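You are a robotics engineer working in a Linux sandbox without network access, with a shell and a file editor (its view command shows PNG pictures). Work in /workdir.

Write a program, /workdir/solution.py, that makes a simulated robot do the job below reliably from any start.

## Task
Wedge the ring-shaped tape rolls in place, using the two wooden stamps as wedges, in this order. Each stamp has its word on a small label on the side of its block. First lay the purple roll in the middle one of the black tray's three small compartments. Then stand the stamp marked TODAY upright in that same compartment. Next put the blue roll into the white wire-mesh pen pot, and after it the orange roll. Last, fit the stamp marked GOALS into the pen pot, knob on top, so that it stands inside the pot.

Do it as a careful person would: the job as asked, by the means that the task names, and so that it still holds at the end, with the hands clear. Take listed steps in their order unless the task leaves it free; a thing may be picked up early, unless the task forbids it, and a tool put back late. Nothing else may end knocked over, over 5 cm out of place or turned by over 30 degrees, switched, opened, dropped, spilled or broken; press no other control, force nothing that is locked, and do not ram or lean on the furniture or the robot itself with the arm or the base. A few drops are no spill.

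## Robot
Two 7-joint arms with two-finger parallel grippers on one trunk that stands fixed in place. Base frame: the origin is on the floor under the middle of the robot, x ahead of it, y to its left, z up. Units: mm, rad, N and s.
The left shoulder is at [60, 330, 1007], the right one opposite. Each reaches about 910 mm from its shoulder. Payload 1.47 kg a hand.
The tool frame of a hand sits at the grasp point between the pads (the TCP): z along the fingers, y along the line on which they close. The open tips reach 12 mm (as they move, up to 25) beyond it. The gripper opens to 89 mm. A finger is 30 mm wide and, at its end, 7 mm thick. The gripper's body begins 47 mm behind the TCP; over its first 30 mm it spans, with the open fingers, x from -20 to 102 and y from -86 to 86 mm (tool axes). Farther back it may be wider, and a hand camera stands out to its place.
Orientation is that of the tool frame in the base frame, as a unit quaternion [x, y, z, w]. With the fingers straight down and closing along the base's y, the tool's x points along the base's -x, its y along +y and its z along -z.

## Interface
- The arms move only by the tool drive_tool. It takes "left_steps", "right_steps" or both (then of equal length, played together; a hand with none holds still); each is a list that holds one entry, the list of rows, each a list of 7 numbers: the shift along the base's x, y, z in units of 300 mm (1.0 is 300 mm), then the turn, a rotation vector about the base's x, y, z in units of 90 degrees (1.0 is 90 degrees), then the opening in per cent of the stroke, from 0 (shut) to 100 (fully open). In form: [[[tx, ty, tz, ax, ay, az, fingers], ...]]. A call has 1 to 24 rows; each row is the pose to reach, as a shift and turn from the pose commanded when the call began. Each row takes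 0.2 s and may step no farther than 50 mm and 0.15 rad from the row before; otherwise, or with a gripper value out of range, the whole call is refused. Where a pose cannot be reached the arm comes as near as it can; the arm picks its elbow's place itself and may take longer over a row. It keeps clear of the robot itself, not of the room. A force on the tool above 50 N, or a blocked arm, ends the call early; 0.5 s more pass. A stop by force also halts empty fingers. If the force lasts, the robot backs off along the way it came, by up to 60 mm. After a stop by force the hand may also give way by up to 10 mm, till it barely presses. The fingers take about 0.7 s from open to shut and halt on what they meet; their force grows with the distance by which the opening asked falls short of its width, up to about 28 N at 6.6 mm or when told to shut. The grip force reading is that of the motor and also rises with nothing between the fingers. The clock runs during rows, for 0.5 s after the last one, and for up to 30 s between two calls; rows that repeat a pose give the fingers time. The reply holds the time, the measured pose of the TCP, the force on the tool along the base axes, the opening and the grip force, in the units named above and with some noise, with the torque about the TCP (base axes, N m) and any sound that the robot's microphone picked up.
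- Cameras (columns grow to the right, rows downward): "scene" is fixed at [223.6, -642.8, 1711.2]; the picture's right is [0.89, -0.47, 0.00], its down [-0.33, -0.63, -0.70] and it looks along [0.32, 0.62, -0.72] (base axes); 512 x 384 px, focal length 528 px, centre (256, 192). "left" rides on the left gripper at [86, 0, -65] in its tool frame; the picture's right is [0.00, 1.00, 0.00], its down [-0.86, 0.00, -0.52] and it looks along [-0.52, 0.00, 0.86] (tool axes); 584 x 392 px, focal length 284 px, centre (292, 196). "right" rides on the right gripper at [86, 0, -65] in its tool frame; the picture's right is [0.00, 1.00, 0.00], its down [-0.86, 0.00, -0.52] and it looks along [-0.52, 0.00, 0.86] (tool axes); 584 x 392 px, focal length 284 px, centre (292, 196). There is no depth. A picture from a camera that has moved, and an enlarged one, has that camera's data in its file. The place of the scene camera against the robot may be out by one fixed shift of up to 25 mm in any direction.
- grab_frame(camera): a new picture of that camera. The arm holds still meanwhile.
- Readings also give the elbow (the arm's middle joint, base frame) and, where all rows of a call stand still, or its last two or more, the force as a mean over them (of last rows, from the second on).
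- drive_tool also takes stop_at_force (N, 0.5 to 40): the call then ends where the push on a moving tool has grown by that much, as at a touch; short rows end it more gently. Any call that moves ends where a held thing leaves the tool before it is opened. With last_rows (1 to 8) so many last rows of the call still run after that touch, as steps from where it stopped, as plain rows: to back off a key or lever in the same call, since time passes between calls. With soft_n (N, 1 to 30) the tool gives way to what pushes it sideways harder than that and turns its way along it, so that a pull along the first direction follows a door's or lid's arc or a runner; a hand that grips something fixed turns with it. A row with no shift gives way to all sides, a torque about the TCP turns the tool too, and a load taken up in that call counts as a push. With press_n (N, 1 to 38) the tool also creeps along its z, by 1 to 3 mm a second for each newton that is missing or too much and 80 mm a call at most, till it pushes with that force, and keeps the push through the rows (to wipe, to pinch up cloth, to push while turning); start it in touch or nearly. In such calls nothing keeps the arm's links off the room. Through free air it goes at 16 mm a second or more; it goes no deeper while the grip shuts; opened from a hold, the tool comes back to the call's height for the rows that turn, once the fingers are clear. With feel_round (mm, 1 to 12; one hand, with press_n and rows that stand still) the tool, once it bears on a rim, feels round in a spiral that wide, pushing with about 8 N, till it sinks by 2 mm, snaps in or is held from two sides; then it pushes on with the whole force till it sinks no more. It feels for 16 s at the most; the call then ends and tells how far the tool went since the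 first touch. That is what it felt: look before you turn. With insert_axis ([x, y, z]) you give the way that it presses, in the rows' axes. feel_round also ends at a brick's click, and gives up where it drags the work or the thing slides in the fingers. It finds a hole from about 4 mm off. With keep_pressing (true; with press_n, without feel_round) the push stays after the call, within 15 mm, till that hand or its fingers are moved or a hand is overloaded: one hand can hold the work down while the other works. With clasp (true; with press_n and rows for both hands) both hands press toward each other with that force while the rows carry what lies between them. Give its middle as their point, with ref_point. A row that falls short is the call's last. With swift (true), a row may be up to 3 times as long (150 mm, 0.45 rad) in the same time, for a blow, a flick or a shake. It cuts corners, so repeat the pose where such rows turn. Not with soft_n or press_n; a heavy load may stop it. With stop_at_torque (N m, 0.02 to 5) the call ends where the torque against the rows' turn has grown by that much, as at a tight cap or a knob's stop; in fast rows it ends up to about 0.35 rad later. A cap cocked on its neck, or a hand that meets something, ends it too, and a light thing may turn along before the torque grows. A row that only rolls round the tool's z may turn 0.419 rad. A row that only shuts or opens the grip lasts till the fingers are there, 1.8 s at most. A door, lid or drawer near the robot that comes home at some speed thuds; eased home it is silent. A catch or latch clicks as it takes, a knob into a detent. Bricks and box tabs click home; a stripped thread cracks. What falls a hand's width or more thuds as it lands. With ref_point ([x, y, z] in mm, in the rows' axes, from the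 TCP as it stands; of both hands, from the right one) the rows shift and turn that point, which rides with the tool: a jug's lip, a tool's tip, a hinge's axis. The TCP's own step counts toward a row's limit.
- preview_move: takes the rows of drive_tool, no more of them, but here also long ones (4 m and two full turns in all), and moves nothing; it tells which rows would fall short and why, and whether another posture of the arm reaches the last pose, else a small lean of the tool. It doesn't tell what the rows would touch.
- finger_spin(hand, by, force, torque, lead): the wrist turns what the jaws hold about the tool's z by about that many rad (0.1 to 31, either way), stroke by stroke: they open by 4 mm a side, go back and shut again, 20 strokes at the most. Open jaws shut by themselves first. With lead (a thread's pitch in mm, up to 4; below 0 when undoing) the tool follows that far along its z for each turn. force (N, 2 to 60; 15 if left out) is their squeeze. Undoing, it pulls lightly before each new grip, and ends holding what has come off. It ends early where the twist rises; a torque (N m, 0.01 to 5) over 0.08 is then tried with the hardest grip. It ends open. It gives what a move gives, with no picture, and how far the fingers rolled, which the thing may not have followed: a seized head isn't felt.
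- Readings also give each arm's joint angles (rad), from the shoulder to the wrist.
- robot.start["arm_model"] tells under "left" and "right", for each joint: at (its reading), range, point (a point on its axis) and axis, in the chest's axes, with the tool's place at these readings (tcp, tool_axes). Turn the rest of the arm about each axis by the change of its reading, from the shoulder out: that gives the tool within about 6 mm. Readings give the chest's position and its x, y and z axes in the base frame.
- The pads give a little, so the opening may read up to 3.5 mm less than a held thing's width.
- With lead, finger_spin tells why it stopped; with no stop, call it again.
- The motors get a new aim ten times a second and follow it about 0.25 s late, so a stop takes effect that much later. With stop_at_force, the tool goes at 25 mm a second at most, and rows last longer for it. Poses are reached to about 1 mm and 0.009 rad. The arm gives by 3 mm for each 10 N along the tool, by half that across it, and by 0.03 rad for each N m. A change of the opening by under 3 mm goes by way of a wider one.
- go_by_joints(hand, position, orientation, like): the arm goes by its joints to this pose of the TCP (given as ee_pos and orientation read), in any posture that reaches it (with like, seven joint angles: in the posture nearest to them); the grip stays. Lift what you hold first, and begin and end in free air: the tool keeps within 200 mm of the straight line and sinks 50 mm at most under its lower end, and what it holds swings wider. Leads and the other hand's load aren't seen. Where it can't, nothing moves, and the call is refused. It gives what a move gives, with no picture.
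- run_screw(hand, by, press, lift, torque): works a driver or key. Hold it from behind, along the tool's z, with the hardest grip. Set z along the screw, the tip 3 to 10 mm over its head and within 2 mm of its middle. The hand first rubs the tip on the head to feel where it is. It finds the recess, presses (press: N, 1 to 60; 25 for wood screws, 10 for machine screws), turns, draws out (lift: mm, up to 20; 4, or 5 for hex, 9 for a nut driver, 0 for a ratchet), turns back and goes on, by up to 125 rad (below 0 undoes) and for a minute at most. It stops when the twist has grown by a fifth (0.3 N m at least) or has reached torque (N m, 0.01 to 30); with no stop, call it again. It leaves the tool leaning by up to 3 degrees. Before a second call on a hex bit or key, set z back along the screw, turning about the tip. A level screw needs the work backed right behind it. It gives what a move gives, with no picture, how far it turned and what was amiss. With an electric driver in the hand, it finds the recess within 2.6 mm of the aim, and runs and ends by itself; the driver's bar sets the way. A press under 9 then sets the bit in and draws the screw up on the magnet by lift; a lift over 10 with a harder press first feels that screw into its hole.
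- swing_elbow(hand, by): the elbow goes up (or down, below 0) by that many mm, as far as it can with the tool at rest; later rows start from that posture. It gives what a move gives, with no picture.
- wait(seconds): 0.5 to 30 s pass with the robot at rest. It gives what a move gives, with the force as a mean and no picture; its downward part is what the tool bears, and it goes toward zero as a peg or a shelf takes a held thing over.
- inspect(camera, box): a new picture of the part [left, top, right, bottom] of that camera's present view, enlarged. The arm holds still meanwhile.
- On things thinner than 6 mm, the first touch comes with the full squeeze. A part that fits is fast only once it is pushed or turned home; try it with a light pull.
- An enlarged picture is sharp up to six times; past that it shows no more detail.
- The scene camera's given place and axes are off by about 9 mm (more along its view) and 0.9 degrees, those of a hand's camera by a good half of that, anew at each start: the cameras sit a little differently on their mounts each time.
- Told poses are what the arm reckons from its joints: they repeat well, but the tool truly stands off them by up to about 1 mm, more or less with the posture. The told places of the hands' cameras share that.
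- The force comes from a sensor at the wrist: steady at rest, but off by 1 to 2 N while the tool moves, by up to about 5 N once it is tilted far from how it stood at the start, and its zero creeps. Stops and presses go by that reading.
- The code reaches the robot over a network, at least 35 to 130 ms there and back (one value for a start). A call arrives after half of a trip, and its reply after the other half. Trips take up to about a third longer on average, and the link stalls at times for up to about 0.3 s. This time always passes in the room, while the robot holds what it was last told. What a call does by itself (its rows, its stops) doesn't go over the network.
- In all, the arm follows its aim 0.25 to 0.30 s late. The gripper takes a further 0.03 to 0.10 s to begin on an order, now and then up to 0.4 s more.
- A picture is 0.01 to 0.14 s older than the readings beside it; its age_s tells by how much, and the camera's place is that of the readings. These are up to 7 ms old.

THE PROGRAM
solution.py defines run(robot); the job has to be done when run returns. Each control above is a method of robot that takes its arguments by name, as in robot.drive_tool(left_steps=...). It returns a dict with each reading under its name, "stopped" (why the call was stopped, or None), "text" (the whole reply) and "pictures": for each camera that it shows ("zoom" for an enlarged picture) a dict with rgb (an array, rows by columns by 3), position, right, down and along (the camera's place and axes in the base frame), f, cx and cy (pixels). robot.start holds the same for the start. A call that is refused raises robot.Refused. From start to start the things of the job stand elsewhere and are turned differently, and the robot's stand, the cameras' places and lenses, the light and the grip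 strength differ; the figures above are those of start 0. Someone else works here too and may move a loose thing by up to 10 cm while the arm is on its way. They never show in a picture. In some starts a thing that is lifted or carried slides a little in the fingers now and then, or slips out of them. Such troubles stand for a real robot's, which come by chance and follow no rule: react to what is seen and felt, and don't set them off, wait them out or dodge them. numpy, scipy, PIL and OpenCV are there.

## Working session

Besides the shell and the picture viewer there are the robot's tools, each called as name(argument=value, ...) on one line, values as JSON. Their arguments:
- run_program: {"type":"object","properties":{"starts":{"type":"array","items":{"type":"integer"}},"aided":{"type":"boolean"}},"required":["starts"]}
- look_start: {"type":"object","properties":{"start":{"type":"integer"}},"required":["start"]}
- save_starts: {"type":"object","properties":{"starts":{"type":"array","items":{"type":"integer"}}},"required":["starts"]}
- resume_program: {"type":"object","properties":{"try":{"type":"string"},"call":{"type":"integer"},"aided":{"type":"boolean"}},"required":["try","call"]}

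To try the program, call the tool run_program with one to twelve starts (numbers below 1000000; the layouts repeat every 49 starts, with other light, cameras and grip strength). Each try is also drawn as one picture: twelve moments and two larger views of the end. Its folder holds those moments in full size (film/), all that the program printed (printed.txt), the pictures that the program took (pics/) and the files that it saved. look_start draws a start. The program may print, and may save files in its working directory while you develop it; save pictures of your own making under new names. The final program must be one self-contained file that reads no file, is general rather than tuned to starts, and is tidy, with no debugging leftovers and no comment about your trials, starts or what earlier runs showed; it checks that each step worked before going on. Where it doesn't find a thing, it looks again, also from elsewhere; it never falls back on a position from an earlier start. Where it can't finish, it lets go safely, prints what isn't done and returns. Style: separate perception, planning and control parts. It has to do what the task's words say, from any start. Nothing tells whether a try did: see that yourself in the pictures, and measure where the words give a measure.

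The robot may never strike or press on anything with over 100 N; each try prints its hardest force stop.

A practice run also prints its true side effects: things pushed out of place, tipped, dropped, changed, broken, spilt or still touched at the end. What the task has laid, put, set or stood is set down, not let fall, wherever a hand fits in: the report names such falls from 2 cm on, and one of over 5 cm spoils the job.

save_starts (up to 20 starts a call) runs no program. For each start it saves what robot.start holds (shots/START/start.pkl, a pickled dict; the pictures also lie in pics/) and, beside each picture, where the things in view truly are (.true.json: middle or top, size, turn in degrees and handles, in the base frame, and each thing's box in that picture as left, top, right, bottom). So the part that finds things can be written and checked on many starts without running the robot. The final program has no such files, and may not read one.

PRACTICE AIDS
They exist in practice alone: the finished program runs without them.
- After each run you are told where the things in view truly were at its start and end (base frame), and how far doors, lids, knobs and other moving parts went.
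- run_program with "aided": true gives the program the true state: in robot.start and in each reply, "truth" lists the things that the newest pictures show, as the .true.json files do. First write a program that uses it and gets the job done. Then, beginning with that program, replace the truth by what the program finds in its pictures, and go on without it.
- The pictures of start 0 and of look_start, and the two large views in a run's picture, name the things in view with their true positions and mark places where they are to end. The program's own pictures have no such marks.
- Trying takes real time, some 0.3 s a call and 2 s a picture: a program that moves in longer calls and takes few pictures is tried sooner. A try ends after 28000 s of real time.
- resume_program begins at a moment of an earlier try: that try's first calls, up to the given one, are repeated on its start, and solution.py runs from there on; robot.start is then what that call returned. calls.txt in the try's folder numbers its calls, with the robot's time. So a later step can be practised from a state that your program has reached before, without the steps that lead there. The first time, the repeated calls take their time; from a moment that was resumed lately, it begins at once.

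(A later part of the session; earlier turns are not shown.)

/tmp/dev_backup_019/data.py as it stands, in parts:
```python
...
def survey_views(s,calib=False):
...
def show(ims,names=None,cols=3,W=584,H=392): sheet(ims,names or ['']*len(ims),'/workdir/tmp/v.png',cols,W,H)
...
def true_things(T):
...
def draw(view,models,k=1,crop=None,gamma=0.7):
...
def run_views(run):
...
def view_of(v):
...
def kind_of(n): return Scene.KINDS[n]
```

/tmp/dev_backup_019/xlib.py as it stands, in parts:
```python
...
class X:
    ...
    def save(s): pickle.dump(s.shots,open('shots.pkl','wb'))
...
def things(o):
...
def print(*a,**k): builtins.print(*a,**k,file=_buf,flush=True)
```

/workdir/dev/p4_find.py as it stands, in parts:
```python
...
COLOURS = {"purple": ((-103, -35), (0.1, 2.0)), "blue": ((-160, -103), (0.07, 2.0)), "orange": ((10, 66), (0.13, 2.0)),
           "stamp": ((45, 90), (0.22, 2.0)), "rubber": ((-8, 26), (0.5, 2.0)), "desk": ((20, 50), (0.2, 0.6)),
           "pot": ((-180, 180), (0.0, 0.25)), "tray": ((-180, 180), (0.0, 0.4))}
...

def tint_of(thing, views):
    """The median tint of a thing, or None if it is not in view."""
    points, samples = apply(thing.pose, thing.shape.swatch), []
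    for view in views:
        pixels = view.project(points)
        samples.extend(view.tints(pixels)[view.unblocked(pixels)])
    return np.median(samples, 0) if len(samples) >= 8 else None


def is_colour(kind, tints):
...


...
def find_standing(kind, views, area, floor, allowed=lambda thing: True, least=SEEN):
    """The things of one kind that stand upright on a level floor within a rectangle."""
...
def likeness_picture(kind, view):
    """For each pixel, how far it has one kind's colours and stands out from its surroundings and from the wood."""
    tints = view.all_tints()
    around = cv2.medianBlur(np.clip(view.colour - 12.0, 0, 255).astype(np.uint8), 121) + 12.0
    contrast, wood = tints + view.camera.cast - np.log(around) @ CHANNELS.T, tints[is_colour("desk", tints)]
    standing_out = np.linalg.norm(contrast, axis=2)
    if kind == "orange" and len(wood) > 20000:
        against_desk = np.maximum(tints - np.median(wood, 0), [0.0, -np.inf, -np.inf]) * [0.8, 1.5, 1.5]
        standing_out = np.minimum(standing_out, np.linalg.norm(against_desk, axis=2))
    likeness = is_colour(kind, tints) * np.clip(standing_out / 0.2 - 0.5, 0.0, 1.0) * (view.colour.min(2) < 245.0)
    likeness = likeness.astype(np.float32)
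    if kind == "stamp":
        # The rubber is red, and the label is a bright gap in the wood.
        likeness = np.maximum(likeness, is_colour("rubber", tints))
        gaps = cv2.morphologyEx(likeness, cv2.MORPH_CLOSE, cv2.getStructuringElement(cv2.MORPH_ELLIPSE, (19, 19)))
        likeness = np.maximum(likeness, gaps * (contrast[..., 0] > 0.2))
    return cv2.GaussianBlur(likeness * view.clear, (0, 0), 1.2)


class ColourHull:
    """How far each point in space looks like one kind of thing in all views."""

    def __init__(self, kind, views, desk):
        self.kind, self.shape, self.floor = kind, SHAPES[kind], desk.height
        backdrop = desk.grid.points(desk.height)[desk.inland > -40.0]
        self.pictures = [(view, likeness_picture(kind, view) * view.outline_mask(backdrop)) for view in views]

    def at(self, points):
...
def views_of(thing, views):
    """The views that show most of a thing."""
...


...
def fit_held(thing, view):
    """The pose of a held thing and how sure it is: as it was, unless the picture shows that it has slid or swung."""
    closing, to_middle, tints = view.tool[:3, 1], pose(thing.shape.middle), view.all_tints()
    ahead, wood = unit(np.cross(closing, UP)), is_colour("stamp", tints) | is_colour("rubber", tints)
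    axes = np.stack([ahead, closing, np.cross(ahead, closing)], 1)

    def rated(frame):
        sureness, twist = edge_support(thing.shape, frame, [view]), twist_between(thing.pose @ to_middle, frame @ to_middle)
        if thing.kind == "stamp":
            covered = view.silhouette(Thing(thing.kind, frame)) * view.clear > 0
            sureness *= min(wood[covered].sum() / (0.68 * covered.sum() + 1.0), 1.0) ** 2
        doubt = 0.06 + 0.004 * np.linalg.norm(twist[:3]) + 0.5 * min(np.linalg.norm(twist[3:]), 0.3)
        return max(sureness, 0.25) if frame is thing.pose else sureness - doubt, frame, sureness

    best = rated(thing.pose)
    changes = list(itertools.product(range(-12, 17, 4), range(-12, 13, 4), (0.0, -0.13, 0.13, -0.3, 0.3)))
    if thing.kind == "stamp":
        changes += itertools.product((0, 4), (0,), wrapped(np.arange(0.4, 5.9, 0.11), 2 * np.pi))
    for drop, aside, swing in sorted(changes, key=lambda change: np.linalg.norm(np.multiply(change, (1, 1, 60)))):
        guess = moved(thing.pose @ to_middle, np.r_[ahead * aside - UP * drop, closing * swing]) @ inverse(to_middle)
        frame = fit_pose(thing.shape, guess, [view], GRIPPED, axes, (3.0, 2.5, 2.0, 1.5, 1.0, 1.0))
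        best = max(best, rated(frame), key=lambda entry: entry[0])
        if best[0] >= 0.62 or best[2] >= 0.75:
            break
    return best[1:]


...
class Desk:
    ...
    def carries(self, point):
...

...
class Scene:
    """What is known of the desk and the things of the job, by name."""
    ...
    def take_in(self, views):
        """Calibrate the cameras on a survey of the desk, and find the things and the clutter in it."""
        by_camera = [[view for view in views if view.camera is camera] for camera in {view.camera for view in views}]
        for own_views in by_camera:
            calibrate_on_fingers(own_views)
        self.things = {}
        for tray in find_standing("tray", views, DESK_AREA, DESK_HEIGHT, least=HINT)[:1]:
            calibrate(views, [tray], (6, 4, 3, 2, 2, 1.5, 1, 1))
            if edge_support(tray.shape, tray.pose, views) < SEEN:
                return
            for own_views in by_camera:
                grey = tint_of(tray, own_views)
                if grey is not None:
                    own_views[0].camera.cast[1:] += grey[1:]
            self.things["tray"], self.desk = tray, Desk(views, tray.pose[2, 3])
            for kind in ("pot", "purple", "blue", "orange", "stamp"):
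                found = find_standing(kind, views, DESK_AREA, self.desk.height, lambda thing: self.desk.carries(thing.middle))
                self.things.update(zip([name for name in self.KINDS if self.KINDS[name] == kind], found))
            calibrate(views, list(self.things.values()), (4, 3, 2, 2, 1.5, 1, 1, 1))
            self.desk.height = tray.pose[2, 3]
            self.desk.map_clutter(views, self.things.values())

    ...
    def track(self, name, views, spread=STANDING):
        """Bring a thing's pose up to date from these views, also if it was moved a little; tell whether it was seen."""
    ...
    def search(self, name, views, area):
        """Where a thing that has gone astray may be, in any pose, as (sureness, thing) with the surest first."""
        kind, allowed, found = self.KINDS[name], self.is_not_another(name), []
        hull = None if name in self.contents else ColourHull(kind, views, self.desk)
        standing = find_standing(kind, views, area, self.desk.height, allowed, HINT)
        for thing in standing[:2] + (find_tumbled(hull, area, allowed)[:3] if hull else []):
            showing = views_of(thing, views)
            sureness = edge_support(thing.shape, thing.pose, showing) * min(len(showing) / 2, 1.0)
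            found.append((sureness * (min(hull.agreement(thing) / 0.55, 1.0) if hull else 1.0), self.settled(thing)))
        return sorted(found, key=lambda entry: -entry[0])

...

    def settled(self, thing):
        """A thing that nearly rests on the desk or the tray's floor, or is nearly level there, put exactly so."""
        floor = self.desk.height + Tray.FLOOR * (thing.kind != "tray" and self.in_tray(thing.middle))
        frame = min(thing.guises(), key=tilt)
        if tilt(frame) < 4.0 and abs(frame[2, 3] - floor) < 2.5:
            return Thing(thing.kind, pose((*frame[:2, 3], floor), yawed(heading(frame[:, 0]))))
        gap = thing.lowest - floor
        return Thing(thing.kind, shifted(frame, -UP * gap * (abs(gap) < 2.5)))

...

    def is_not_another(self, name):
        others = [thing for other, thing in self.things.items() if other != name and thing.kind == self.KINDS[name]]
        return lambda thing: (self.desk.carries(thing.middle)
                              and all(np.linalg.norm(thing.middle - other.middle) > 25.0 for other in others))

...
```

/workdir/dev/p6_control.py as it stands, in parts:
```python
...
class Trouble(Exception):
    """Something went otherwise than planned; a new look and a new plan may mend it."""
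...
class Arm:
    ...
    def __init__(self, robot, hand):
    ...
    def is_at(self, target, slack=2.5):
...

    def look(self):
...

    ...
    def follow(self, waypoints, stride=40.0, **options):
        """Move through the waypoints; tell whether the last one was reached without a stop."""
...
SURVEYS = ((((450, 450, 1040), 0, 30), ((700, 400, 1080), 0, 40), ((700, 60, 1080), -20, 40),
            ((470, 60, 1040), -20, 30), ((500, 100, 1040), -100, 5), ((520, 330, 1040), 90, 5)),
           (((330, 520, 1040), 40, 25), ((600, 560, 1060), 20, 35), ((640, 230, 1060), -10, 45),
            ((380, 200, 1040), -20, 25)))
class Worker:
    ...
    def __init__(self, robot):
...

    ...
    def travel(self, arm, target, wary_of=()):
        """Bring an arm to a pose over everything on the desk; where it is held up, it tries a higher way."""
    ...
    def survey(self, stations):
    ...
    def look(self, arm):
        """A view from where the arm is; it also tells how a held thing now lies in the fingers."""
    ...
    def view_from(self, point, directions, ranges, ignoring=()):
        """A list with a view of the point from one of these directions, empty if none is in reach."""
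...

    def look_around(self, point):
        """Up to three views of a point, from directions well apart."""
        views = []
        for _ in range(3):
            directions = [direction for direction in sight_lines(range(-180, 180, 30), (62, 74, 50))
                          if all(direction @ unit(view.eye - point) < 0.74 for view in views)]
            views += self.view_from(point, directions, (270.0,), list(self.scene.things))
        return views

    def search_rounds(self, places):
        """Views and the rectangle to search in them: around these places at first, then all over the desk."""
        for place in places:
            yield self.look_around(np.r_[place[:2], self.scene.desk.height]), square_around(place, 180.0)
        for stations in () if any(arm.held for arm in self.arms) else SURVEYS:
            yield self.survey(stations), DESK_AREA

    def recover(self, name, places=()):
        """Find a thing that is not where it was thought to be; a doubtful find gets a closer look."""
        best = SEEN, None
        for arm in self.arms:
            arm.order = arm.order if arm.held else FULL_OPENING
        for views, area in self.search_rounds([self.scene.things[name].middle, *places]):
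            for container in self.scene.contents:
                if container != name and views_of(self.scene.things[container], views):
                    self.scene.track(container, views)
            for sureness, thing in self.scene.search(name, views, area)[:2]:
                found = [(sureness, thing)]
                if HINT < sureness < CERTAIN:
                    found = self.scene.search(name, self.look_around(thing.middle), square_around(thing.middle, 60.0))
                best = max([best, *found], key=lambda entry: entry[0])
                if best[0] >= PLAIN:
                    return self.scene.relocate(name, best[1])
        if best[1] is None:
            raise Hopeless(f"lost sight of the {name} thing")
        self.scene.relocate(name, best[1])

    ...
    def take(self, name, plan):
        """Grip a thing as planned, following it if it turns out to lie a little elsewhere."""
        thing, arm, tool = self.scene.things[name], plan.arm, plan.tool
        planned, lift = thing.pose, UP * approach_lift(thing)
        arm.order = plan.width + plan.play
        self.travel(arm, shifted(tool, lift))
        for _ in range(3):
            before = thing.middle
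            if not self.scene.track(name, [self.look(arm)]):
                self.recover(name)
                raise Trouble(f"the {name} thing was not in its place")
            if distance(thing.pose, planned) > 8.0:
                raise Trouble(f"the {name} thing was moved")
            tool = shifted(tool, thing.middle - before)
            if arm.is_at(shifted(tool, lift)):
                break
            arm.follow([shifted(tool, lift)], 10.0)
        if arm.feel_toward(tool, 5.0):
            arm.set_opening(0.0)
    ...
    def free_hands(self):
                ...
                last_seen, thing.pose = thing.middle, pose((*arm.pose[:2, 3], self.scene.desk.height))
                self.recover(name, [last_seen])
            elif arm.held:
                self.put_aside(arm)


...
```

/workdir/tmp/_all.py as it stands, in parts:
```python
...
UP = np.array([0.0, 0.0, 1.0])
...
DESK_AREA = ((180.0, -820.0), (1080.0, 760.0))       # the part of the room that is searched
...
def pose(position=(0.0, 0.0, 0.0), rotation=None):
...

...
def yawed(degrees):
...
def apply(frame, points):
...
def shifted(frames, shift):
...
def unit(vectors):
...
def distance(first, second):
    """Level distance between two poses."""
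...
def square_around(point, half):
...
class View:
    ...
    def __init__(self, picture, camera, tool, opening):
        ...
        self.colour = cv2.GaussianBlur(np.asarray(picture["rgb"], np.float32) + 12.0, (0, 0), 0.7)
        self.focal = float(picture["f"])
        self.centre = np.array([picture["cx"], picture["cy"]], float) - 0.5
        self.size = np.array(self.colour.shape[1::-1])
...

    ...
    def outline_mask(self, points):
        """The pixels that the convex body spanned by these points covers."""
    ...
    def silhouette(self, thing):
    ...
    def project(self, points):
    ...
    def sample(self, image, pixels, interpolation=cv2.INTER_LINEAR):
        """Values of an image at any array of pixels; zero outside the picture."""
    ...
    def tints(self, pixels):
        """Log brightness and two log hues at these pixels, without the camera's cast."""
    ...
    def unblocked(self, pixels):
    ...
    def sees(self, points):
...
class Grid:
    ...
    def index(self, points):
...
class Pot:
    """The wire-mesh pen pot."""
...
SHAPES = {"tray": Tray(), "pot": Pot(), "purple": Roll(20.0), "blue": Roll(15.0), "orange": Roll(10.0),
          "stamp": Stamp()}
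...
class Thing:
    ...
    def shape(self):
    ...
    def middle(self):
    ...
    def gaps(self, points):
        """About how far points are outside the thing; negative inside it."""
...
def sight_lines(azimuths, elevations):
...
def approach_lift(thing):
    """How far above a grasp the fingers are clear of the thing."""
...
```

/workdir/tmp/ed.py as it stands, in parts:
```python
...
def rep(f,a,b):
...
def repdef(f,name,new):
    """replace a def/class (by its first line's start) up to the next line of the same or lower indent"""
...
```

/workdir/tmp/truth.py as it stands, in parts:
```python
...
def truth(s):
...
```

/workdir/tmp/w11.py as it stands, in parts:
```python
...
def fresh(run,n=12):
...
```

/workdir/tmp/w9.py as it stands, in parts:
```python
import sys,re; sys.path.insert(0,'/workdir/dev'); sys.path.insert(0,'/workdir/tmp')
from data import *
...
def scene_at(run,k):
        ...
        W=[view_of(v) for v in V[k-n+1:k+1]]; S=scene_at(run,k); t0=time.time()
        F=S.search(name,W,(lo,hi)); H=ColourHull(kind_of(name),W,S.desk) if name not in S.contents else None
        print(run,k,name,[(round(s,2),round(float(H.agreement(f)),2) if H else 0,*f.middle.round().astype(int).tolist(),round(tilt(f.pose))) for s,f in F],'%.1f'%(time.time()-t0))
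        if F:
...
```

```bash
cd /workdir && cat > tmp/w17.py <<'EOF'
import sys; sys.path.insert(0,'/workdir/dev'); sys.path.insert(0,'/workdir/tmp')
from data import *
from w9 import scene_at
# run name point views...
run,name=sys.argv[1:3]; p=np.array(sys.argv[3].split(','),float); K=list(map(int,sys.argv[4:])); V=run_views(run); ims=[]; ms=[]
for k in K:
    w=view_of(V[k]); S=scene_at(run,k); H=ColourHull(kind_of(name),[w],S.desk); P=H.pictures[0][1]
    c=w.project(p); x,y=int(np.clip(c[0]-146,0,292)),int(np.clip(c[1]-110,0,172))
    ims.append(draw(w,[])[y:y+220,x:x+292]); ms.append(np.repeat((255*P).astype(np.uint8)[y:y+220,x:x+292,None],3,2))
show(ims+ms,[str(k) for k in K]*2,len(K),292,220)
EOF
grep -n "VIEW\|search" runs/020_start26/log.txt | awk '$2>400 && $2<445 || $2>125 && $2<135' | cut -c1-60
```

```text
103: 125.3 c65      VIEW 22
105: 128.0 c67      VIEW 23
107: 131.9 c69      VIEW 24
109: 131.9 c69      = search TODAY (V,V,V) ([ 442.7 -418.7],
274: 409.7 c189     VIEW 65
276: 412.3 c191     VIEW 66
278: 417.0 c193     VIEW 67
280: 417.0 c193     = search blue (V,V,V) ([471.3  40.2],[83
282: 423.5 c195     VIEW 68
284: 426.0 c197     VIEW 69
286: 429.0 c199     VIEW 70
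287: 429.0 c199     = search blue (V,V,V) ([569.2 165. ],[68
289: 435.5 c201     VIEW 71
291: 438.0 c203     VIEW 72
293: 442.3 c205     VIEW 73
294: 442.3 c205     = search blue (V,V,V) ([606.5 159.1],[72
```

```bash
cd /workdir && python3 tmp/w17.py 020_start26 blue 665,227,765 65 66 67 71 72 73 && cp tmp/v.png tmp/v1.png && python3 tmp/w17.py 020_start26 TODAY 720,-256,765 22 23 24 && cp tmp/v.png tmp/v2.png && python3 -c "
from PIL import Image
a,b=Image.open('tmp/v1.png'),Image.open('tmp/v2.png'); c=Image.new('RGB',(a.width,a.height+b.height)); c.paste(a,(0,0)); c.paste(b,(0,a.height)); c.save('tmp/v.png')"
```

```text
(no output)
```

View /workdir/tmp/v.png

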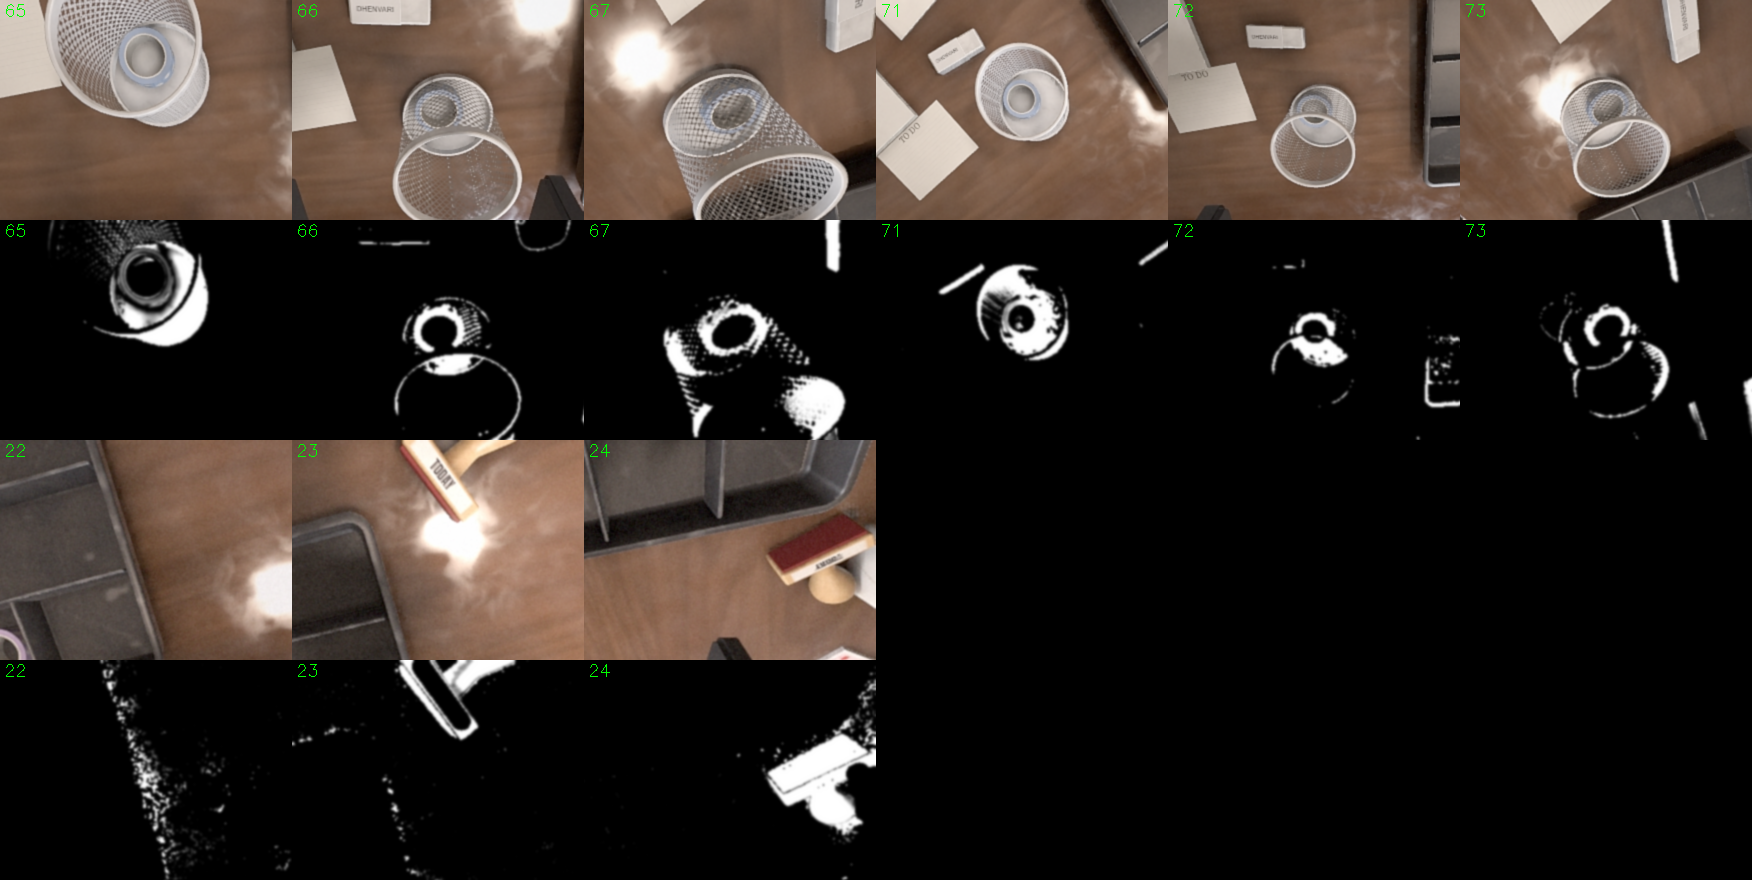

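```bash
cd /workdir && cat > tmp/w18.py <<'EOF'
import sys; sys.path.insert(0,'/workdir/dev'); sys.path.insert(0,'/workdir/tmp')
from data import *
runs={}
for p in sorted(glob.glob('/workdir/runs/0[12]*/views.pkl')):
    r=p.split('/')[-2]
    if int(r[:3])>=13 and 'explore' in open(p[:-9]+'log.txt').readline(): runs[int(r.split('start')[1])]=r
R={}
for s,run in sorted(runs.items()):
    V=run_views(run)
    if len(V)<25: continue
    last={v['hand']:v for v in V}; W=[]
    for v in V[:12]:
        v=dict(v,mount=last[v['hand']]['mount'],cast=last[v['hand']]['cast']); W.append(view_of(v))
    for n,p in V[12]['things'].items():
        th=Thing(kind_of(n),p)
        for tag,ws in [('all',W)]+[('one',[w]) for w in W]:
            t=tint_of(th,ws)
            if t is not None and (tag=='all' or views_of(th,ws)): R.setdefault((th.kind,tag),[]).append((np.degrees(np.arctan2(t[2],t[1])),np.hypot(t[1],t[2]),s))
for k,v in sorted(R.items()):
    v=np.array(v); print(k,len(v),'hue',np.percentile(v[:,0],[0,3,50,97,100]).round(),'sat',np.percentile(v[:,1],[0,3,50,97,100]).round(2))
print(COLOURS)
EOF
python3 tmp/w18.py; python3 - <<'EOF'
import sys; sys.path.insert(0,'/workdir/dev'); sys.path.insert(0,'/workdir/tmp')
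from data import *
from w11 import fresh
W,_=fresh('013_start15'); S=Scene(); S.take_in(W); ims=[]
for t in true_things(truth(15))[-2:]:
    print(tint_of(t,W),[tint_of(t,[w]) for w in W if views_of(t,[w])])
    ims+=[draw(w,[(t.shape,t.pose)],2,(t.middle,290,260)) for w in views_of(t,W)[:4]]
V,T=survey_views(3); W=V['left']+V['right']; S=Scene(); S.take_in(W)
for t in find_standing('stamp',W,DESK_AREA,750.,lambda t:S.desk.carries(t.middle)): print(t.pose[:2,3],S.desk.inland[S.desk.grid.index(t.middle)],len(views_of(t,W)))
t=Thing('stamp',pose((348,-614,750),yawed(90))); ims+=[draw(w,[(t.shape,t.pose)],2,(t.middle,290,260)) for w in W if w.sees(t.pose[None,:3,3])[0]]
print([x['centre'] for x in T['stamps']])
show(ims,None,6,290,260)
EOF
```

```text
('blue', 'all') 20 hue [-129. -128. -126. -124. -124.] sat [0.16 0.16 0.21 0.24 0.25]
('blue', 'one') 129 hue [-144. -130. -126. -123. -122.] sat [0.09 0.14 0.21 0.25 0.26]
('orange', 'all') 20 hue [43. 43. 45. 47. 48.] sat [0.41 0.42 0.47 0.52 0.53]
('orange', 'one') 74 hue [38. 40. 45. 48. 49.] sat [0.3  0.37 0.47 0.57 0.62]
('pot', 'all') 20 hue [-180. -167. -144.  165.  168.] sat [0.01 0.01 0.04 0.08 0.08]
('pot', 'one') 94 hue [-178. -176. -141.  175.  179.] sat [0.01 0.01 0.04 0.09 0.11]
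('purple', 'all') 20 hue [-74. -72. -68. -62. -60.] sat [0.22 0.22 0.24 0.25 0.25]
('purple', 'one') 117 hue [-75. -74. -68. -57. 108.] sat [0.03 0.16 0.23 0.26 0.28]
('stamp', 'all') 40 hue [55. 55. 58. 66. 88.] sat [0.29 0.4  0.48 0.51 0.52]
('stamp', 'one') 128 hue [53. 54. 58. 62. 91.] sat [0.27 0.4  0.49 0.54 0.55]
('tray', 'all') 20 hue [-152. -147.  -43.   92.  133.] sat [0.   0.   0.   0.01 0.01]
('tray', 'one') 118 hue [-180. -156.  -30.  168.  177.] sat [0.   0.   0.01 0.03 0.06]
{'purple': ((-103, -35), (0.1, 2.0)), 'blue': ((-160, -103), (0.07, 2.0)), 'orange': ((10, 66), (0.13, 2.0)), 'stamp': ((45, 90), (0.22, 2.0)), 'rubber': ((-8, 26), (0.5, 2.0)), 'desk': ((20, 50), (0.2, 0.6)), 'pot': ((-180, 180), (0.0, 0.25)), 'tray': ((-180, 180), (0.0, 0.4))}
[5.06 0.26 0.44] [array([4.94, 0.28, 0.43], dtype=float32), array([5.07, 0.26, 0.43], dtype=float32), array([5.24, 0.24, 0.43], dtype=float32), array([5.08, 0.25, 0.44], dtype=float32)]
[5.42 0.01 0.29] [array([ 5.43, -0.  ,  0.28], dtype=float32)]
[ 680.9  -352.03] 340.0 4
[ 575.58 -551.13] 235.0 3
[ 349.05 -663.51] 10.0 0
[ 348.46 -613.91] 10.0 0
[[681.0, -352.0, 789.0], [576.0, -551.0, 789.0]]
```

View /workdir/tmp/v.png

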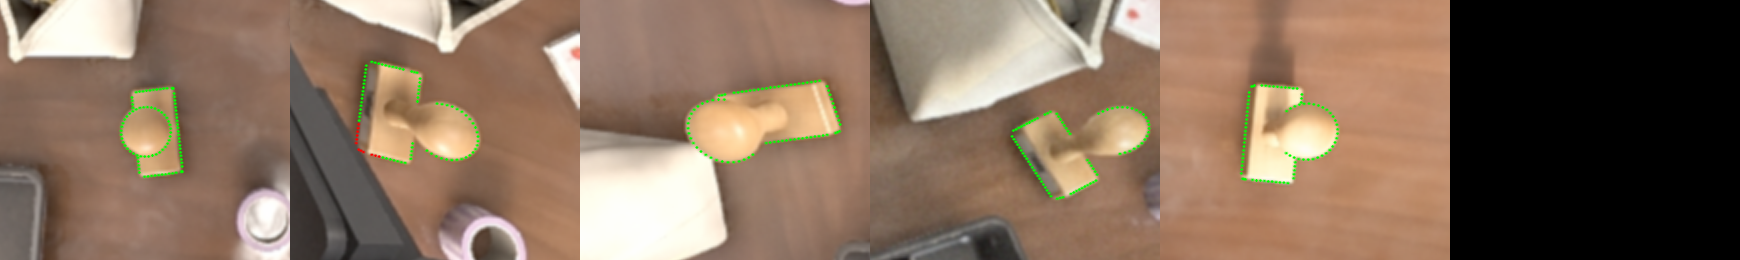

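```bash
cd /workdir/tmp && cat > e46.py <<'EOF'
from ed import *
rep('p1','''        self.focal = float(picture["f"])
''','''        self.glare = (self.colour.max(2) > 262.0).astype(np.uint8)   # overexposed: the hue is not to be trusted
        self.focal = float(picture["f"])
''')
repdef('p4','def tint_of','''
def tint_of(thing, views):
    """The median tint of a thing, or None if the views do not tell it."""
    points, samples = apply(thing.pose, thing.shape.swatch), []
    for view in views:
        pixels = view.project(points)
        samples.extend(view.tints(pixels)[view.unblocked(pixels) & (view.sample(view.glare, pixels) == 0)])
    return np.median(samples, 0) if len(samples) >= 8 else None
''')
rep('p4','''"stamp": ((45, 90), (0.22, 2.0))''','''"stamp": ((45, 105), (0.2, 2.0))''')
rep('p4','''is_colour("stamp", tints) | is_colour("rubber", tints)
''','''is_colour("stamp", tints) | is_colour("rubber", tints) | (view.glare > 0)
''')
rep('p4','''                found = find_standing(kind, views, DESK_AREA, self.desk.height, lambda thing: self.desk.carries(thing.middle))
''','''                found = find_standing(kind, views, DESK_AREA, self.desk.height,
                                      lambda thing: self.desk.carries(thing.middle) and views_of(thing, views))
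''')
rep('p4','''    if kind == "orange" and len(wood) > 20000:
''','''    if kind in ("purple", "blue"):
        standing_out = 1.6 * np.hypot(tints[..., 1], tints[..., 2])
    elif kind == "orange" and len(wood) > 20000:
''')
rep('p4','''    def __init__(self, kind, views, desk):
        self.kind, self.shape, self.floor = kind, SHAPES[kind], desk.height
        backdrop = desk.grid.points(desk.height)[desk.inland > -40.0]
        self.pictures = [(view, likeness_picture(kind, view) * view.outline_mask(backdrop)) for view in views]
''','''    def __init__(self, kind, views, desk, twins):
        self.kind, self.shape, self.floor = kind, SHAPES[kind], desk.height
        backdrop = desk.grid.points(desk.height)[desk.inland > -40.0]
        self.pictures = [(view, likeness_picture(kind, view) * view.outline_mask(backdrop)) for view in views]
        for (view, picture), twin in itertools.product(self.pictures, twins):
            picture[cv2.dilate(view.silhouette(twin), np.ones((5, 5), np.uint8)) > 0] *= 0.4
''')
rep('p4','ColourHull(kind, views, self.desk)','ColourHull(kind, views, self.desk, self.twins(name))')
repdef('p4','def is_not_another','''
    def twins(self, name):
        return [thing for other, thing in self.things.items() if other != name and thing.kind == self.KINDS[name]]

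    def is_not_another(self, name):
        return lambda thing: (self.desk.carries(thing.middle)
                              and all(np.linalg.norm(thing.middle - twin.middle) > 25.0 for twin in self.twins(name)))
''')
rep('p4','''    def settled(self, thing):''','''    def in_pot(self, point):
        pot = self.things.get("pot")
        return pot is not None and np.linalg.norm(point[:2] - pot.middle[:2]) < Pot.INNER and point[2] < pot.middle[2]

    def settled(self, thing):''')
repdef('p6','def look_around','''
    def look_around(self, point, ranges):
        """Up to three views of a point from directions well apart; into the pot they have to be steep."""
        elevations, most_alike = ((82, 76, 70), 0.975) if self.scene.in_pot(point) else ((62, 74, 50), 0.74)
        views = []
        for _ in range(3):
            directions = [direction for direction in sight_lines(range(-180, 180, 30), elevations)
                          if all(direction @ unit(view.eye - point) < most_alike for view in views)]
            views += self.view_from(point, directions, ranges, list(self.scene.things))
        return views
''')
repdef('p6','def search_rounds','''
    def search_rounds(self, places):
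        """Views and the rectangle to search in them: around these places at first, then all over the desk."""
        for place in places:
            point = np.r_[place[:2], self.scene.desk.height]
            yield self.look_around(point, (350.0, 270.0)), square_around(place, 200.0)
        for stations in () if any(arm.held for arm in self.arms) else SURVEYS:
            yield self.survey(stations), DESK_AREA
''')
rep('p6','''                    found = self.scene.search(name, self.look_around(thing.middle), square_around(thing.middle, 60.0))
''','''                    closer = self.look_around(thing.middle, (260.0,))
                    found = self.scene.search(name, closer, square_around(thing.middle, 60.0))
''')
rep('p6','''                self.recover(name, [last_seen])
''','''                pot = self.scene.things["pot"]
                self.recover(name, [pot.middle] * (distance(pot.pose, arm.pose) < 200.0) + [last_seen])
''')
rep('p6','''            before = thing.middle
            if not self.scene.track(name, [self.look(arm)]):
                self.recover(name)
                raise Trouble(f"the {name} thing was not in its place")
            if distance(thing.pose, planned) > 8.0:
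                raise Trouble(f"the {name} thing was moved")
            tool = shifted(tool, thing.middle - before)
            if arm.is_at(shifted(tool, lift)):
                break
            arm.follow([shifted(tool, lift)], 10.0)
''','''            before, seen = thing.middle, self.scene.track(name, [self.look(arm)])
            if not seen:
                self.recover(name)
            if max(np.linalg.norm(thing.middle - planned.middle), abs(thing.gaps(flesh).max())) > 8.0:
                raise Trouble(f"the {name} thing was moved")
            tool, arm.order = shifted(tool, thing.middle - before), plan.width + plan.play
            if not seen:
                self.travel(arm, shifted(tool, lift))
            if arm.is_at(shifted(tool, lift)) or not seen:
                break
            arm.follow([shifted(tool, lift)], 10.0)
''')
EOF
python3 e46.py; cd ..; sed -n '/def take(self/,/def drag/p' dev/p6_control.py
```

```text
    def take(self, name, plan):
        """Grip a thing as planned, following it if it turns out to lie a little elsewhere."""
        thing, arm, tool = self.scene.things[name], plan.arm, plan.tool
        planned, lift = thing.pose, UP * approach_lift(thing)
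        arm.order = plan.width + plan.play
        self.travel(arm, shifted(tool, lift))
        for _ in range(3):
            before, seen = thing.middle, self.scene.track(name, [self.look(arm)])
            if not seen:
                self.recover(name)
            if max(np.linalg.norm(thing.middle - planned.middle), abs(thing.gaps(flesh).max())) > 8.0:
                raise Trouble(f"the {name} thing was moved")
            tool, arm.order = shifted(tool, thing.middle - before), plan.width + plan.play
            if not seen:
                self.travel(arm, shifted(tool, lift))
            if arm.is_at(shifted(tool, lift)) or not seen:
                break
            arm.follow([shifted(tool, lift)], 10.0)
        if arm.feel_toward(tool, 5.0):
            arm.set_opening(0.0)
        if arm.order > 0.0 or not -4.0 < arm.opening - plan.width < 3.0:
            arm.set_opening(plan.width + plan.play)
            arm.follow([shifted(tool, lift)], 10.0)
            self.scene.setbacks.append(tool)
            self.recover(name)
            raise Trouble(f"the grip on the {name} thing failed")
        guise = min(thing.guises(), key=lambda frame: np.linalg.norm(turn_between(frame @ plan.grasp, tool)))
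        arm.held, arm.width, arm.load = name, plan.width, Thing(thing.kind, inverse(arm.pose) @ guise)
        arm.load.pose[1, 3] = (inverse(tool) @ guise)[1, 3]       # the fingers centre it
        arm.steady = tilt(guise) < 30.0
        arm.follow([shifted(tool, UP * 24.0)], 8.0)
        self.look(arm)

    def drag(self, arm, name, start, end):
```

```bash
cd /workdir/tmp && cat > e47.py <<'EOF'
from ed import *
rep('p6','''        planned, lift = thing.pose, UP * approach_lift(thing)
''','''        planned, flesh, lift = thing.middle, apply(thing.pose, thing.shape.flesh), UP * approach_lift(thing)
''')
rep('p6','''            if max(np.linalg.norm(thing.middle - planned.middle), abs(thing.gaps(flesh).max())) > 8.0:
''','''            if np.linalg.norm(thing.middle - planned) > 8.0 or thing.gaps(flesh).max() > 8.0:
''')
EOF
python3 e47.py; cd ..; sed -i 's/ColourHull(kind_of(name),W,S.desk)/ColourHull(kind_of(name),W,S.desk,S.twins(name))/; s/round(s,2)/round(float(s),2)/' tmp/w9.py; sed -i 's/,S.desk); P=/,S.desk,[]); P=/' tmp/w17.py
(OMP_NUM_THREADS=1 python3 tmp/w9.py 019_start1[689] 019_start22 > tmp/o0.txt &  OMP_NUM_THREADS=1 python3 tmp/w9.py 020_start26 020_start2[34] 020_start12 > tmp/o1.txt; wait); grep -h "blue\|purple" tmp/o0.txt | cut -c1-130;  cat tmp/o1.txt | cut -c1-130
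```

```text
019_start16 16 purple [(0.86, 0.65, 723, -111, 763, 0), (0.44, 0.45, 723, -111, 759, 0)] 1.2
019_start16 18 purple [(0.89, 0.53, 730, -136, 763, 0), (0.43, 0.38, 729, -139, 759, 0)] 0.8
019_start16 49 blue [(0.68, 0.61, 714, 279, 761, 1), (0.33, 0.43, 714, 279, 757, 0)] 1.3
019_start16 51 blue [(0.66, 0.51, 715, 279, 761, 1), (0.44, 0.4, 716, 280, 757, 0)] 0.8
019_start18 18 purple [(0.86, 0.62, 503, -129, 764, 0), (0.41, 0.47, 503, -130, 760, 0)] 1.5
019_start18 33 blue [(0.64, 0.6, 636, 250, 761, 1), (0.37, 0.43, 635, 250, 757, 0)] 1.5
019_start18 36 blue [(0.69, 0.61, 636, 251, 762, 1), (0.29, 0.36, 636, 247, 757, 0)] 1.2
019_start19 24 purple [(0.84, 0.58, 553, -16, 764, 0), (0.28, 0.39, 551, -17, 760, 0)] 1.0
019_start19 55 blue [(0.61, 0.62, 666, 178, 761, 1), (0.27, 0.43, 667, 179, 757, 0)] 1.0
019_start19 58 blue [(0.61, 0.55, 665, 178, 762, 3)] 0.9
019_start22 42 blue [(0.55, 0.49, 601, 356, 774, 50)] 1.0
019_start22 45 blue [(0.62, 0.53, 601, 356, 774, 50)] 1.4
020_start12 16 purple [(0.85, 0.64, 696, -22, 763, 0), (0.4, 0.41, 698, -21, 759, 0)] 1.5
020_start12 47 GOALS [(0.44, 0.49, 635, 301, 766, 109), (0.21, 0.44, 588, 292, 768, 104), (0.12, 0.47, 349, 468, 762, 126), (0.04,
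020_start12 50 GOALS [(0.78, 0.77, 635, 301, 765, 108), (0.14, 0.4, 620, 301, 810, 0)] 2.7
020_start23 16 purple [(0.72, 0.56, 654, -132, 775, 90), (0.17, 0.29, 653, -130, 760, 0)] 1.5
020_start23 20 purple [(0.79, 0.57, 647, -132, 775, 89)] 1.3
020_start23 24 purple [(0.62, 0.48, 640, -133, 775, 88)] 1.0
020_start23 27 purple [(0.74, 0.54, 640, -132, 775, 89)] 1.0
020_start23 44 TODAY [(0.62, 0.91, 620, -157, 770, 90), (0.16, 0.39, 637, -150, 811, 0), (0.07, 0.24, 509, -46, 825, 121), (0.05, 
020_start23 47 TODAY [(0.66, 0.87, 620, -158, 770, 90)] 1.1
020_start23 52 TODAY [(0.56, 0.9, 580, -81, 770, 91), (0.19, 0.39, 623, -51, 778, 137), (0.15, 0.41, 587, -80, 811, 0), (0.1, 0.34
020_start23 55 TODAY [(0.69, 0.86, 579, -82, 772, 88), (0.16, 0.48, 626, -66, 811, 0)] 1.8
020_start23 64 blue [(0.54, 0.51, 577, 360, 762, 1), (0.18, 0.25, 577, 355, 758, 0)] 1.0
020_start23 67 blue [(0.44, 0.46, 576, 359, 761, 0), (0.19, 0.27, 575, 358, 758, 0)] 1.0
020_start23 70 blue [(0.42, 0.42, 576, 359, 761, 2), (0.19, 0.27, 575, 358, 758, 0)] 1.0
020_start23 73 blue [(0.54, 0.38, 577, 358, 759, 2), (0.25, 0.34, 576, 359, 758, 0)] 1.0
020_start23 76 blue [(0.42, 0.46, 576, 359, 761, 1), (0.22, 0.32, 575, 358, 758, 0)] 1.0
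020_start23 79 blue [(0.41, 0.34, 577, 359, 759, 2), (0.22, 0.32, 575, 361, 758, 0)] 1.0
020_start23 94 blue [(0.43, 0.46, 577, 359, 762, 2), (0.19, 0.27, 575, 358, 758, 0)] 1.0
020_start23 97 blue [(0.29, 0.41, 575, 360, 765, 11), (0.13, 0.24, 575, 360, 758, 0)] 1.0
020_start23 108 blue [(0.43, 0.46, 577, 359, 761, 1), (0.2, 0.29, 575, 358, 758, 0)] 1.1
020_start24 16 purple [(0.89, 0.59, 662, -50, 764, 0), (0.36, 0.37, 661, -52, 760, 0)] 1.0
020_start24 32 blue [(0.85, 0.65, 661, 185, 758, 0), (0.85, 0.65, 661, 185, 758, 0)] 1.1
020_start24 43 orange [(0.6, 0.57, 722, 192, 783, 69), (0.06, 0.2, 562, 139, 778, 76), (0.05, 0.31, 663, 21, 842, 70), (0.02, 0.04
020_start24 45 orange [(0.65, 0.53, 722, 192, 783, 69), (0.01, 0.02, 701, 141, 755, 0), (0.0, 0.01, 663, 203, 755, 0)] 0.9
020_start24 57 GOALS [(0.54, 0.62, 724, 186, 839, 7), (0.13, 0.28, 734, 332, 765, 112), (0.11, 0.3, 734, 257, 797, 58), (0.0, 0.0,
020_start24 59 GOALS [(0.71, 0.67, 724, 187, 841, 0), (0.43, 0.58, 715, 175, 801, 159), (0.14, 0.3, 734, 186, 811, 0)] 0.8
020_start24 61 GOALS [(0.67, 0.63, 724, 186, 840, 0), (0.15, 0.3, 675, 152, 779, 107), (0.15, 0.36, 721, 177, 811, 0), (0.13, 0.29
020_start26 24 TODAY [(0.32, 0.45, 765, -312, 765, 90), (0.26, 0.38, 751, -275, 810, 0), (0.19, 0.34, 744, -260, 771, 103), (0.12,
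020_start26 27 TODAY [(0.11, 0.22, 448, -421, 765, 146), (0.08, 0.22, 474, -440, 760, 133)] 1.6
020_start26 30 TODAY [(0.11, 0.21, 450, -418, 764, 142), (0.1, 0.23, 478, -434, 769, 159), (0.07, 0.22, 402, -275, 762, 124)] 2.6
020_start26 33 TODAY [(0.08, 0.26, 764, -294, 768, 119), (0.08, 0.28, 762, -354, 832, 30), (0.07, 0.3, 762, -308, 793, 126), (0.06
020_start26 36 TODAY [(0.11, 0.24, 473, -442, 762, 157), (0.1, 0.21, 452, -417, 765, 139), (0.02, 0.05, 429, -440, 810, 0)] 1.7
020_start26 39 TODAY [(0.11, 0.23, 446, -414, 761, 137), (0.1, 0.22, 474, -438, 763, 163), (0.07, 0.22, 392, -356, 774, 155), (0.0
020_start26 53 TODAY [(0.74, 0.64, 765, -313, 765, 89), (0.21, 0.44, 747, -266, 810, 0), (0.09, 0.29, 842, -361, 838, 133), (0.08,
020_start26 67 blue [(0.68, 0.52, 666, 227, 761, 1), (0.31, 0.37, 666, 227, 757, 0), (0.08, 0.17, 630, 220, 757, 0), (0.08, 0.15, 
020_start26 70 blue [(0.67, 0.54, 665, 227, 762, 1), (0.27, 0.38, 665, 227, 757, 0), (0.07, 0.16, 635, 206, 757, 0)] 1.2
020_start26 73 blue [(0.57, 0.41, 665, 228, 758, 3), (0.41, 0.4, 665, 228, 757, 0), (0.07, 0.14, 631, 223, 757, 0)] 1.5
020_start26 76 blue [(0.04, 0.17, 431, 267, 771, 88)] 1.5
020_start26 91 blue [(0.66, 0.52, 666, 227, 761, 1), (0.3, 0.35, 664, 227, 757, 0), (0.07, 0.16, 630, 217, 757, 0)] 1.4
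020_start26 94 blue [(0.17, 0.2, 746, -103, 782, 72)] 1.0
020_start26 104 blue [(0.33, 0.3, 751, -114, 767, 66)] 0.7
020_start26 107 blue [(0.6, 0.51, 665, 227, 760, 1), (0.3, 0.4, 665, 226, 757, 0), (0.11, 0.22, 623, 202, 865, 40)] 1.6
020_start26 110 blue [(0.28, 0.27, 738, -149, 791, 73), (0.18, 0.18, 748, -130, 772, 72)] 0.8
020_start26 113 blue [(0.18, 0.21, 748, -117, 770, 75)] 1.3
020_start26 115 blue [] 0.3
020_start26 129 blue [(0.08, 0.09, 843, -278, 779, 65), (0.06, 0.15, 828, -252, 770, 53)] 0.9
020_start26 132 blue [(0.19, 0.21, 747, -131, 768, 76)] 1.3
020_start26 142 blue [(0.34, 0.3, 751, -90, 771, 66)] 0.9
020_start26 144 blue [(0.29, 0.25, 748, -122, 769, 75), (0.22, 0.23, 743, -99, 792, 72)] 0.9
020_start26 147 blue [(0.15, 0.17, 789, -294, 768, 75)] 0.8
020_start26 148 blue [] 0.1
020_start26 162 blue [] 0.2
020_start26 164 blue [(0.27, 0.29, 747, -131, 769, 71)] 0.6
020_start26 174 blue [(0.35, 0.32, 744, -117, 780, 65)] 0.7
020_start26 177 blue [(0.6, 0.5, 665, 227, 760, 1), (0.33, 0.35, 666, 226, 757, 0), (0.09, 0.2, 601, 158, 852, 55), (0.06, 0.2, 61
020_start26 180 blue [(0.17, 0.19, 743, -174, 770, 73), (0.16, 0.18, 746, -143, 769, 73)] 0.7
020_start26 182 blue [(0.16, 0.17, 745, -148, 769, 77)] 0.7
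020_start26 184 blue [(0.32, 0.28, 758, -40, 768, 67), (0.31, 0.28, 753, -81, 768, 67)] 1.1
020_start26 198 blue [(0.36, 0.32, 754, -78, 769, 66)] 0.7
020_start26 199 blue [] 0.1
020_start26 209 blue [] 0.7
020_start26 212 blue [(0.58, 0.49, 665, 226, 760, 1), (0.36, 0.36, 666, 226, 757, 0)] 1.0
020_start26 215 blue [(0.29, 0.27, 748, -112, 769, 74)] 0.7
020_start26 217 blue [(0.3, 0.25, 748, -124, 768, 75)] 0.7
020_start26 231 blue [(0.36, 0.32, 752, -80, 771, 66)] 0.8
020_start26 232 blue [] 0.1
020_start26 242 blue [] 0.6
020_start26 244 blue [(0.27, 0.25, 747, -119, 775, 77)] 0.7
```

```bash
cd /workdir && ls && cat mk.sh && wc -l dev/*.py && cat tmp/w16.py
```

```text
__pycache__
dev
mk.sh
pics
runs
shots
solution.py
start0
tmp
#!/bin/bash
cd /workdir; cat dev/p[0-9]*.py > solution.py; [ "$1" = d ] && sed "s/^DROPS = 0.0/DROPS = ${2:-0.0}/" dev/z_debug.py >> solution.py; python3 -m py_compile solution.py && wc -l solution.py
    41 dev/data.py
   127 dev/p0_head.py
   102 dev/p1_view.py
   247 dev/p2_shapes.py
   162 dev/p3_fit.py
   466 dev/p4_find.py
   553 dev/p5_plan.py
   519 dev/p6_control.py
    38 dev/x1.py
    47 dev/x2.py
    32 dev/x3.py
    29 dev/x4.py
    11 dev/x5.py
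    17 dev/x6.py
   142 dev/xlib.py
   122 dev/z_debug.py
  2655 total
import sys; sys.path.insert(0,'/workdir/dev'); sys.path.insert(0,'/workdir/tmp')
import data
from data import *
from w11 import fresh
runs={}
for p in sorted(glob.glob('/workdir/runs/0[12]*/views.pkl')):
    r=p.split('/')[-2]
    if int(r[:3])>=13 and 'explore' in open(p[:-9]+'log.txt').readline(): runs[int(r.split('start')[1])]=r
items=[(s,runs.get(s)) for s in sorted(set(runs)|set(SV))]
orig=data.find_standing
def spy(kind,views,area,floor,allowed=lambda t:True,least=SEEN):
    shape=SHAPES[kind]; out=[]
    g=((sc,Thing(kind,fr)) for sc,fr in pattern_matches(shape,views,area,floor))
    for k,(sc,gu) in enumerate(itertools.islice(((sc,gu) for sc,gu in g if allowed(gu) and has_its_colour(gu,views)),6)):
        t,s=refit(gu,views); out.append((s,k,t))
    LOG.append((kind,out)); return orig(kind,views,area,floor,allowed,least)
data.find_standing=spy
for s,run in items[int(sys.argv[1])::2]:
    if run: W,_=fresh(run)
    else: V,T=survey_views(s); W=V['left']+V['right']
    LOG=[]; S=Scene(); S.take_in(W); L=true_things(truth(s)); txt=[]
    for kind,out in LOG:
        ok=lambda t: min(distance(t.pose,u.pose) for u in L if u.kind==kind)<8
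        txt.append(kind[:3]+' '+','.join('%.0f%s'%(100*a,'#%d'%k if k>1 else '') for a,k,t in out if ok(t))+'/%.0f'%(100*max([a for a,k,t in out if not ok(t)]+[0])))
    txt+=['F %s %s'%(kind,t.pose[:2,3].round()) for kind,out in LOG for a,k,t in out if a>0.42 and min(distance(t.pose,u.pose) for u in L if u.kind==kind)>8]+['%.0f z%.1f'%(100*edge_support(SHAPES['tray'],S.things['tray'].pose,W),S.desk.height)]
    e=max(min(distance(t.pose,u.pose) for u in L if u.kind==t.kind) for t in S.things.values())
    print(s,S.missing(),*txt,'err %.1f'%e,sep=' | ',flush=True)
```

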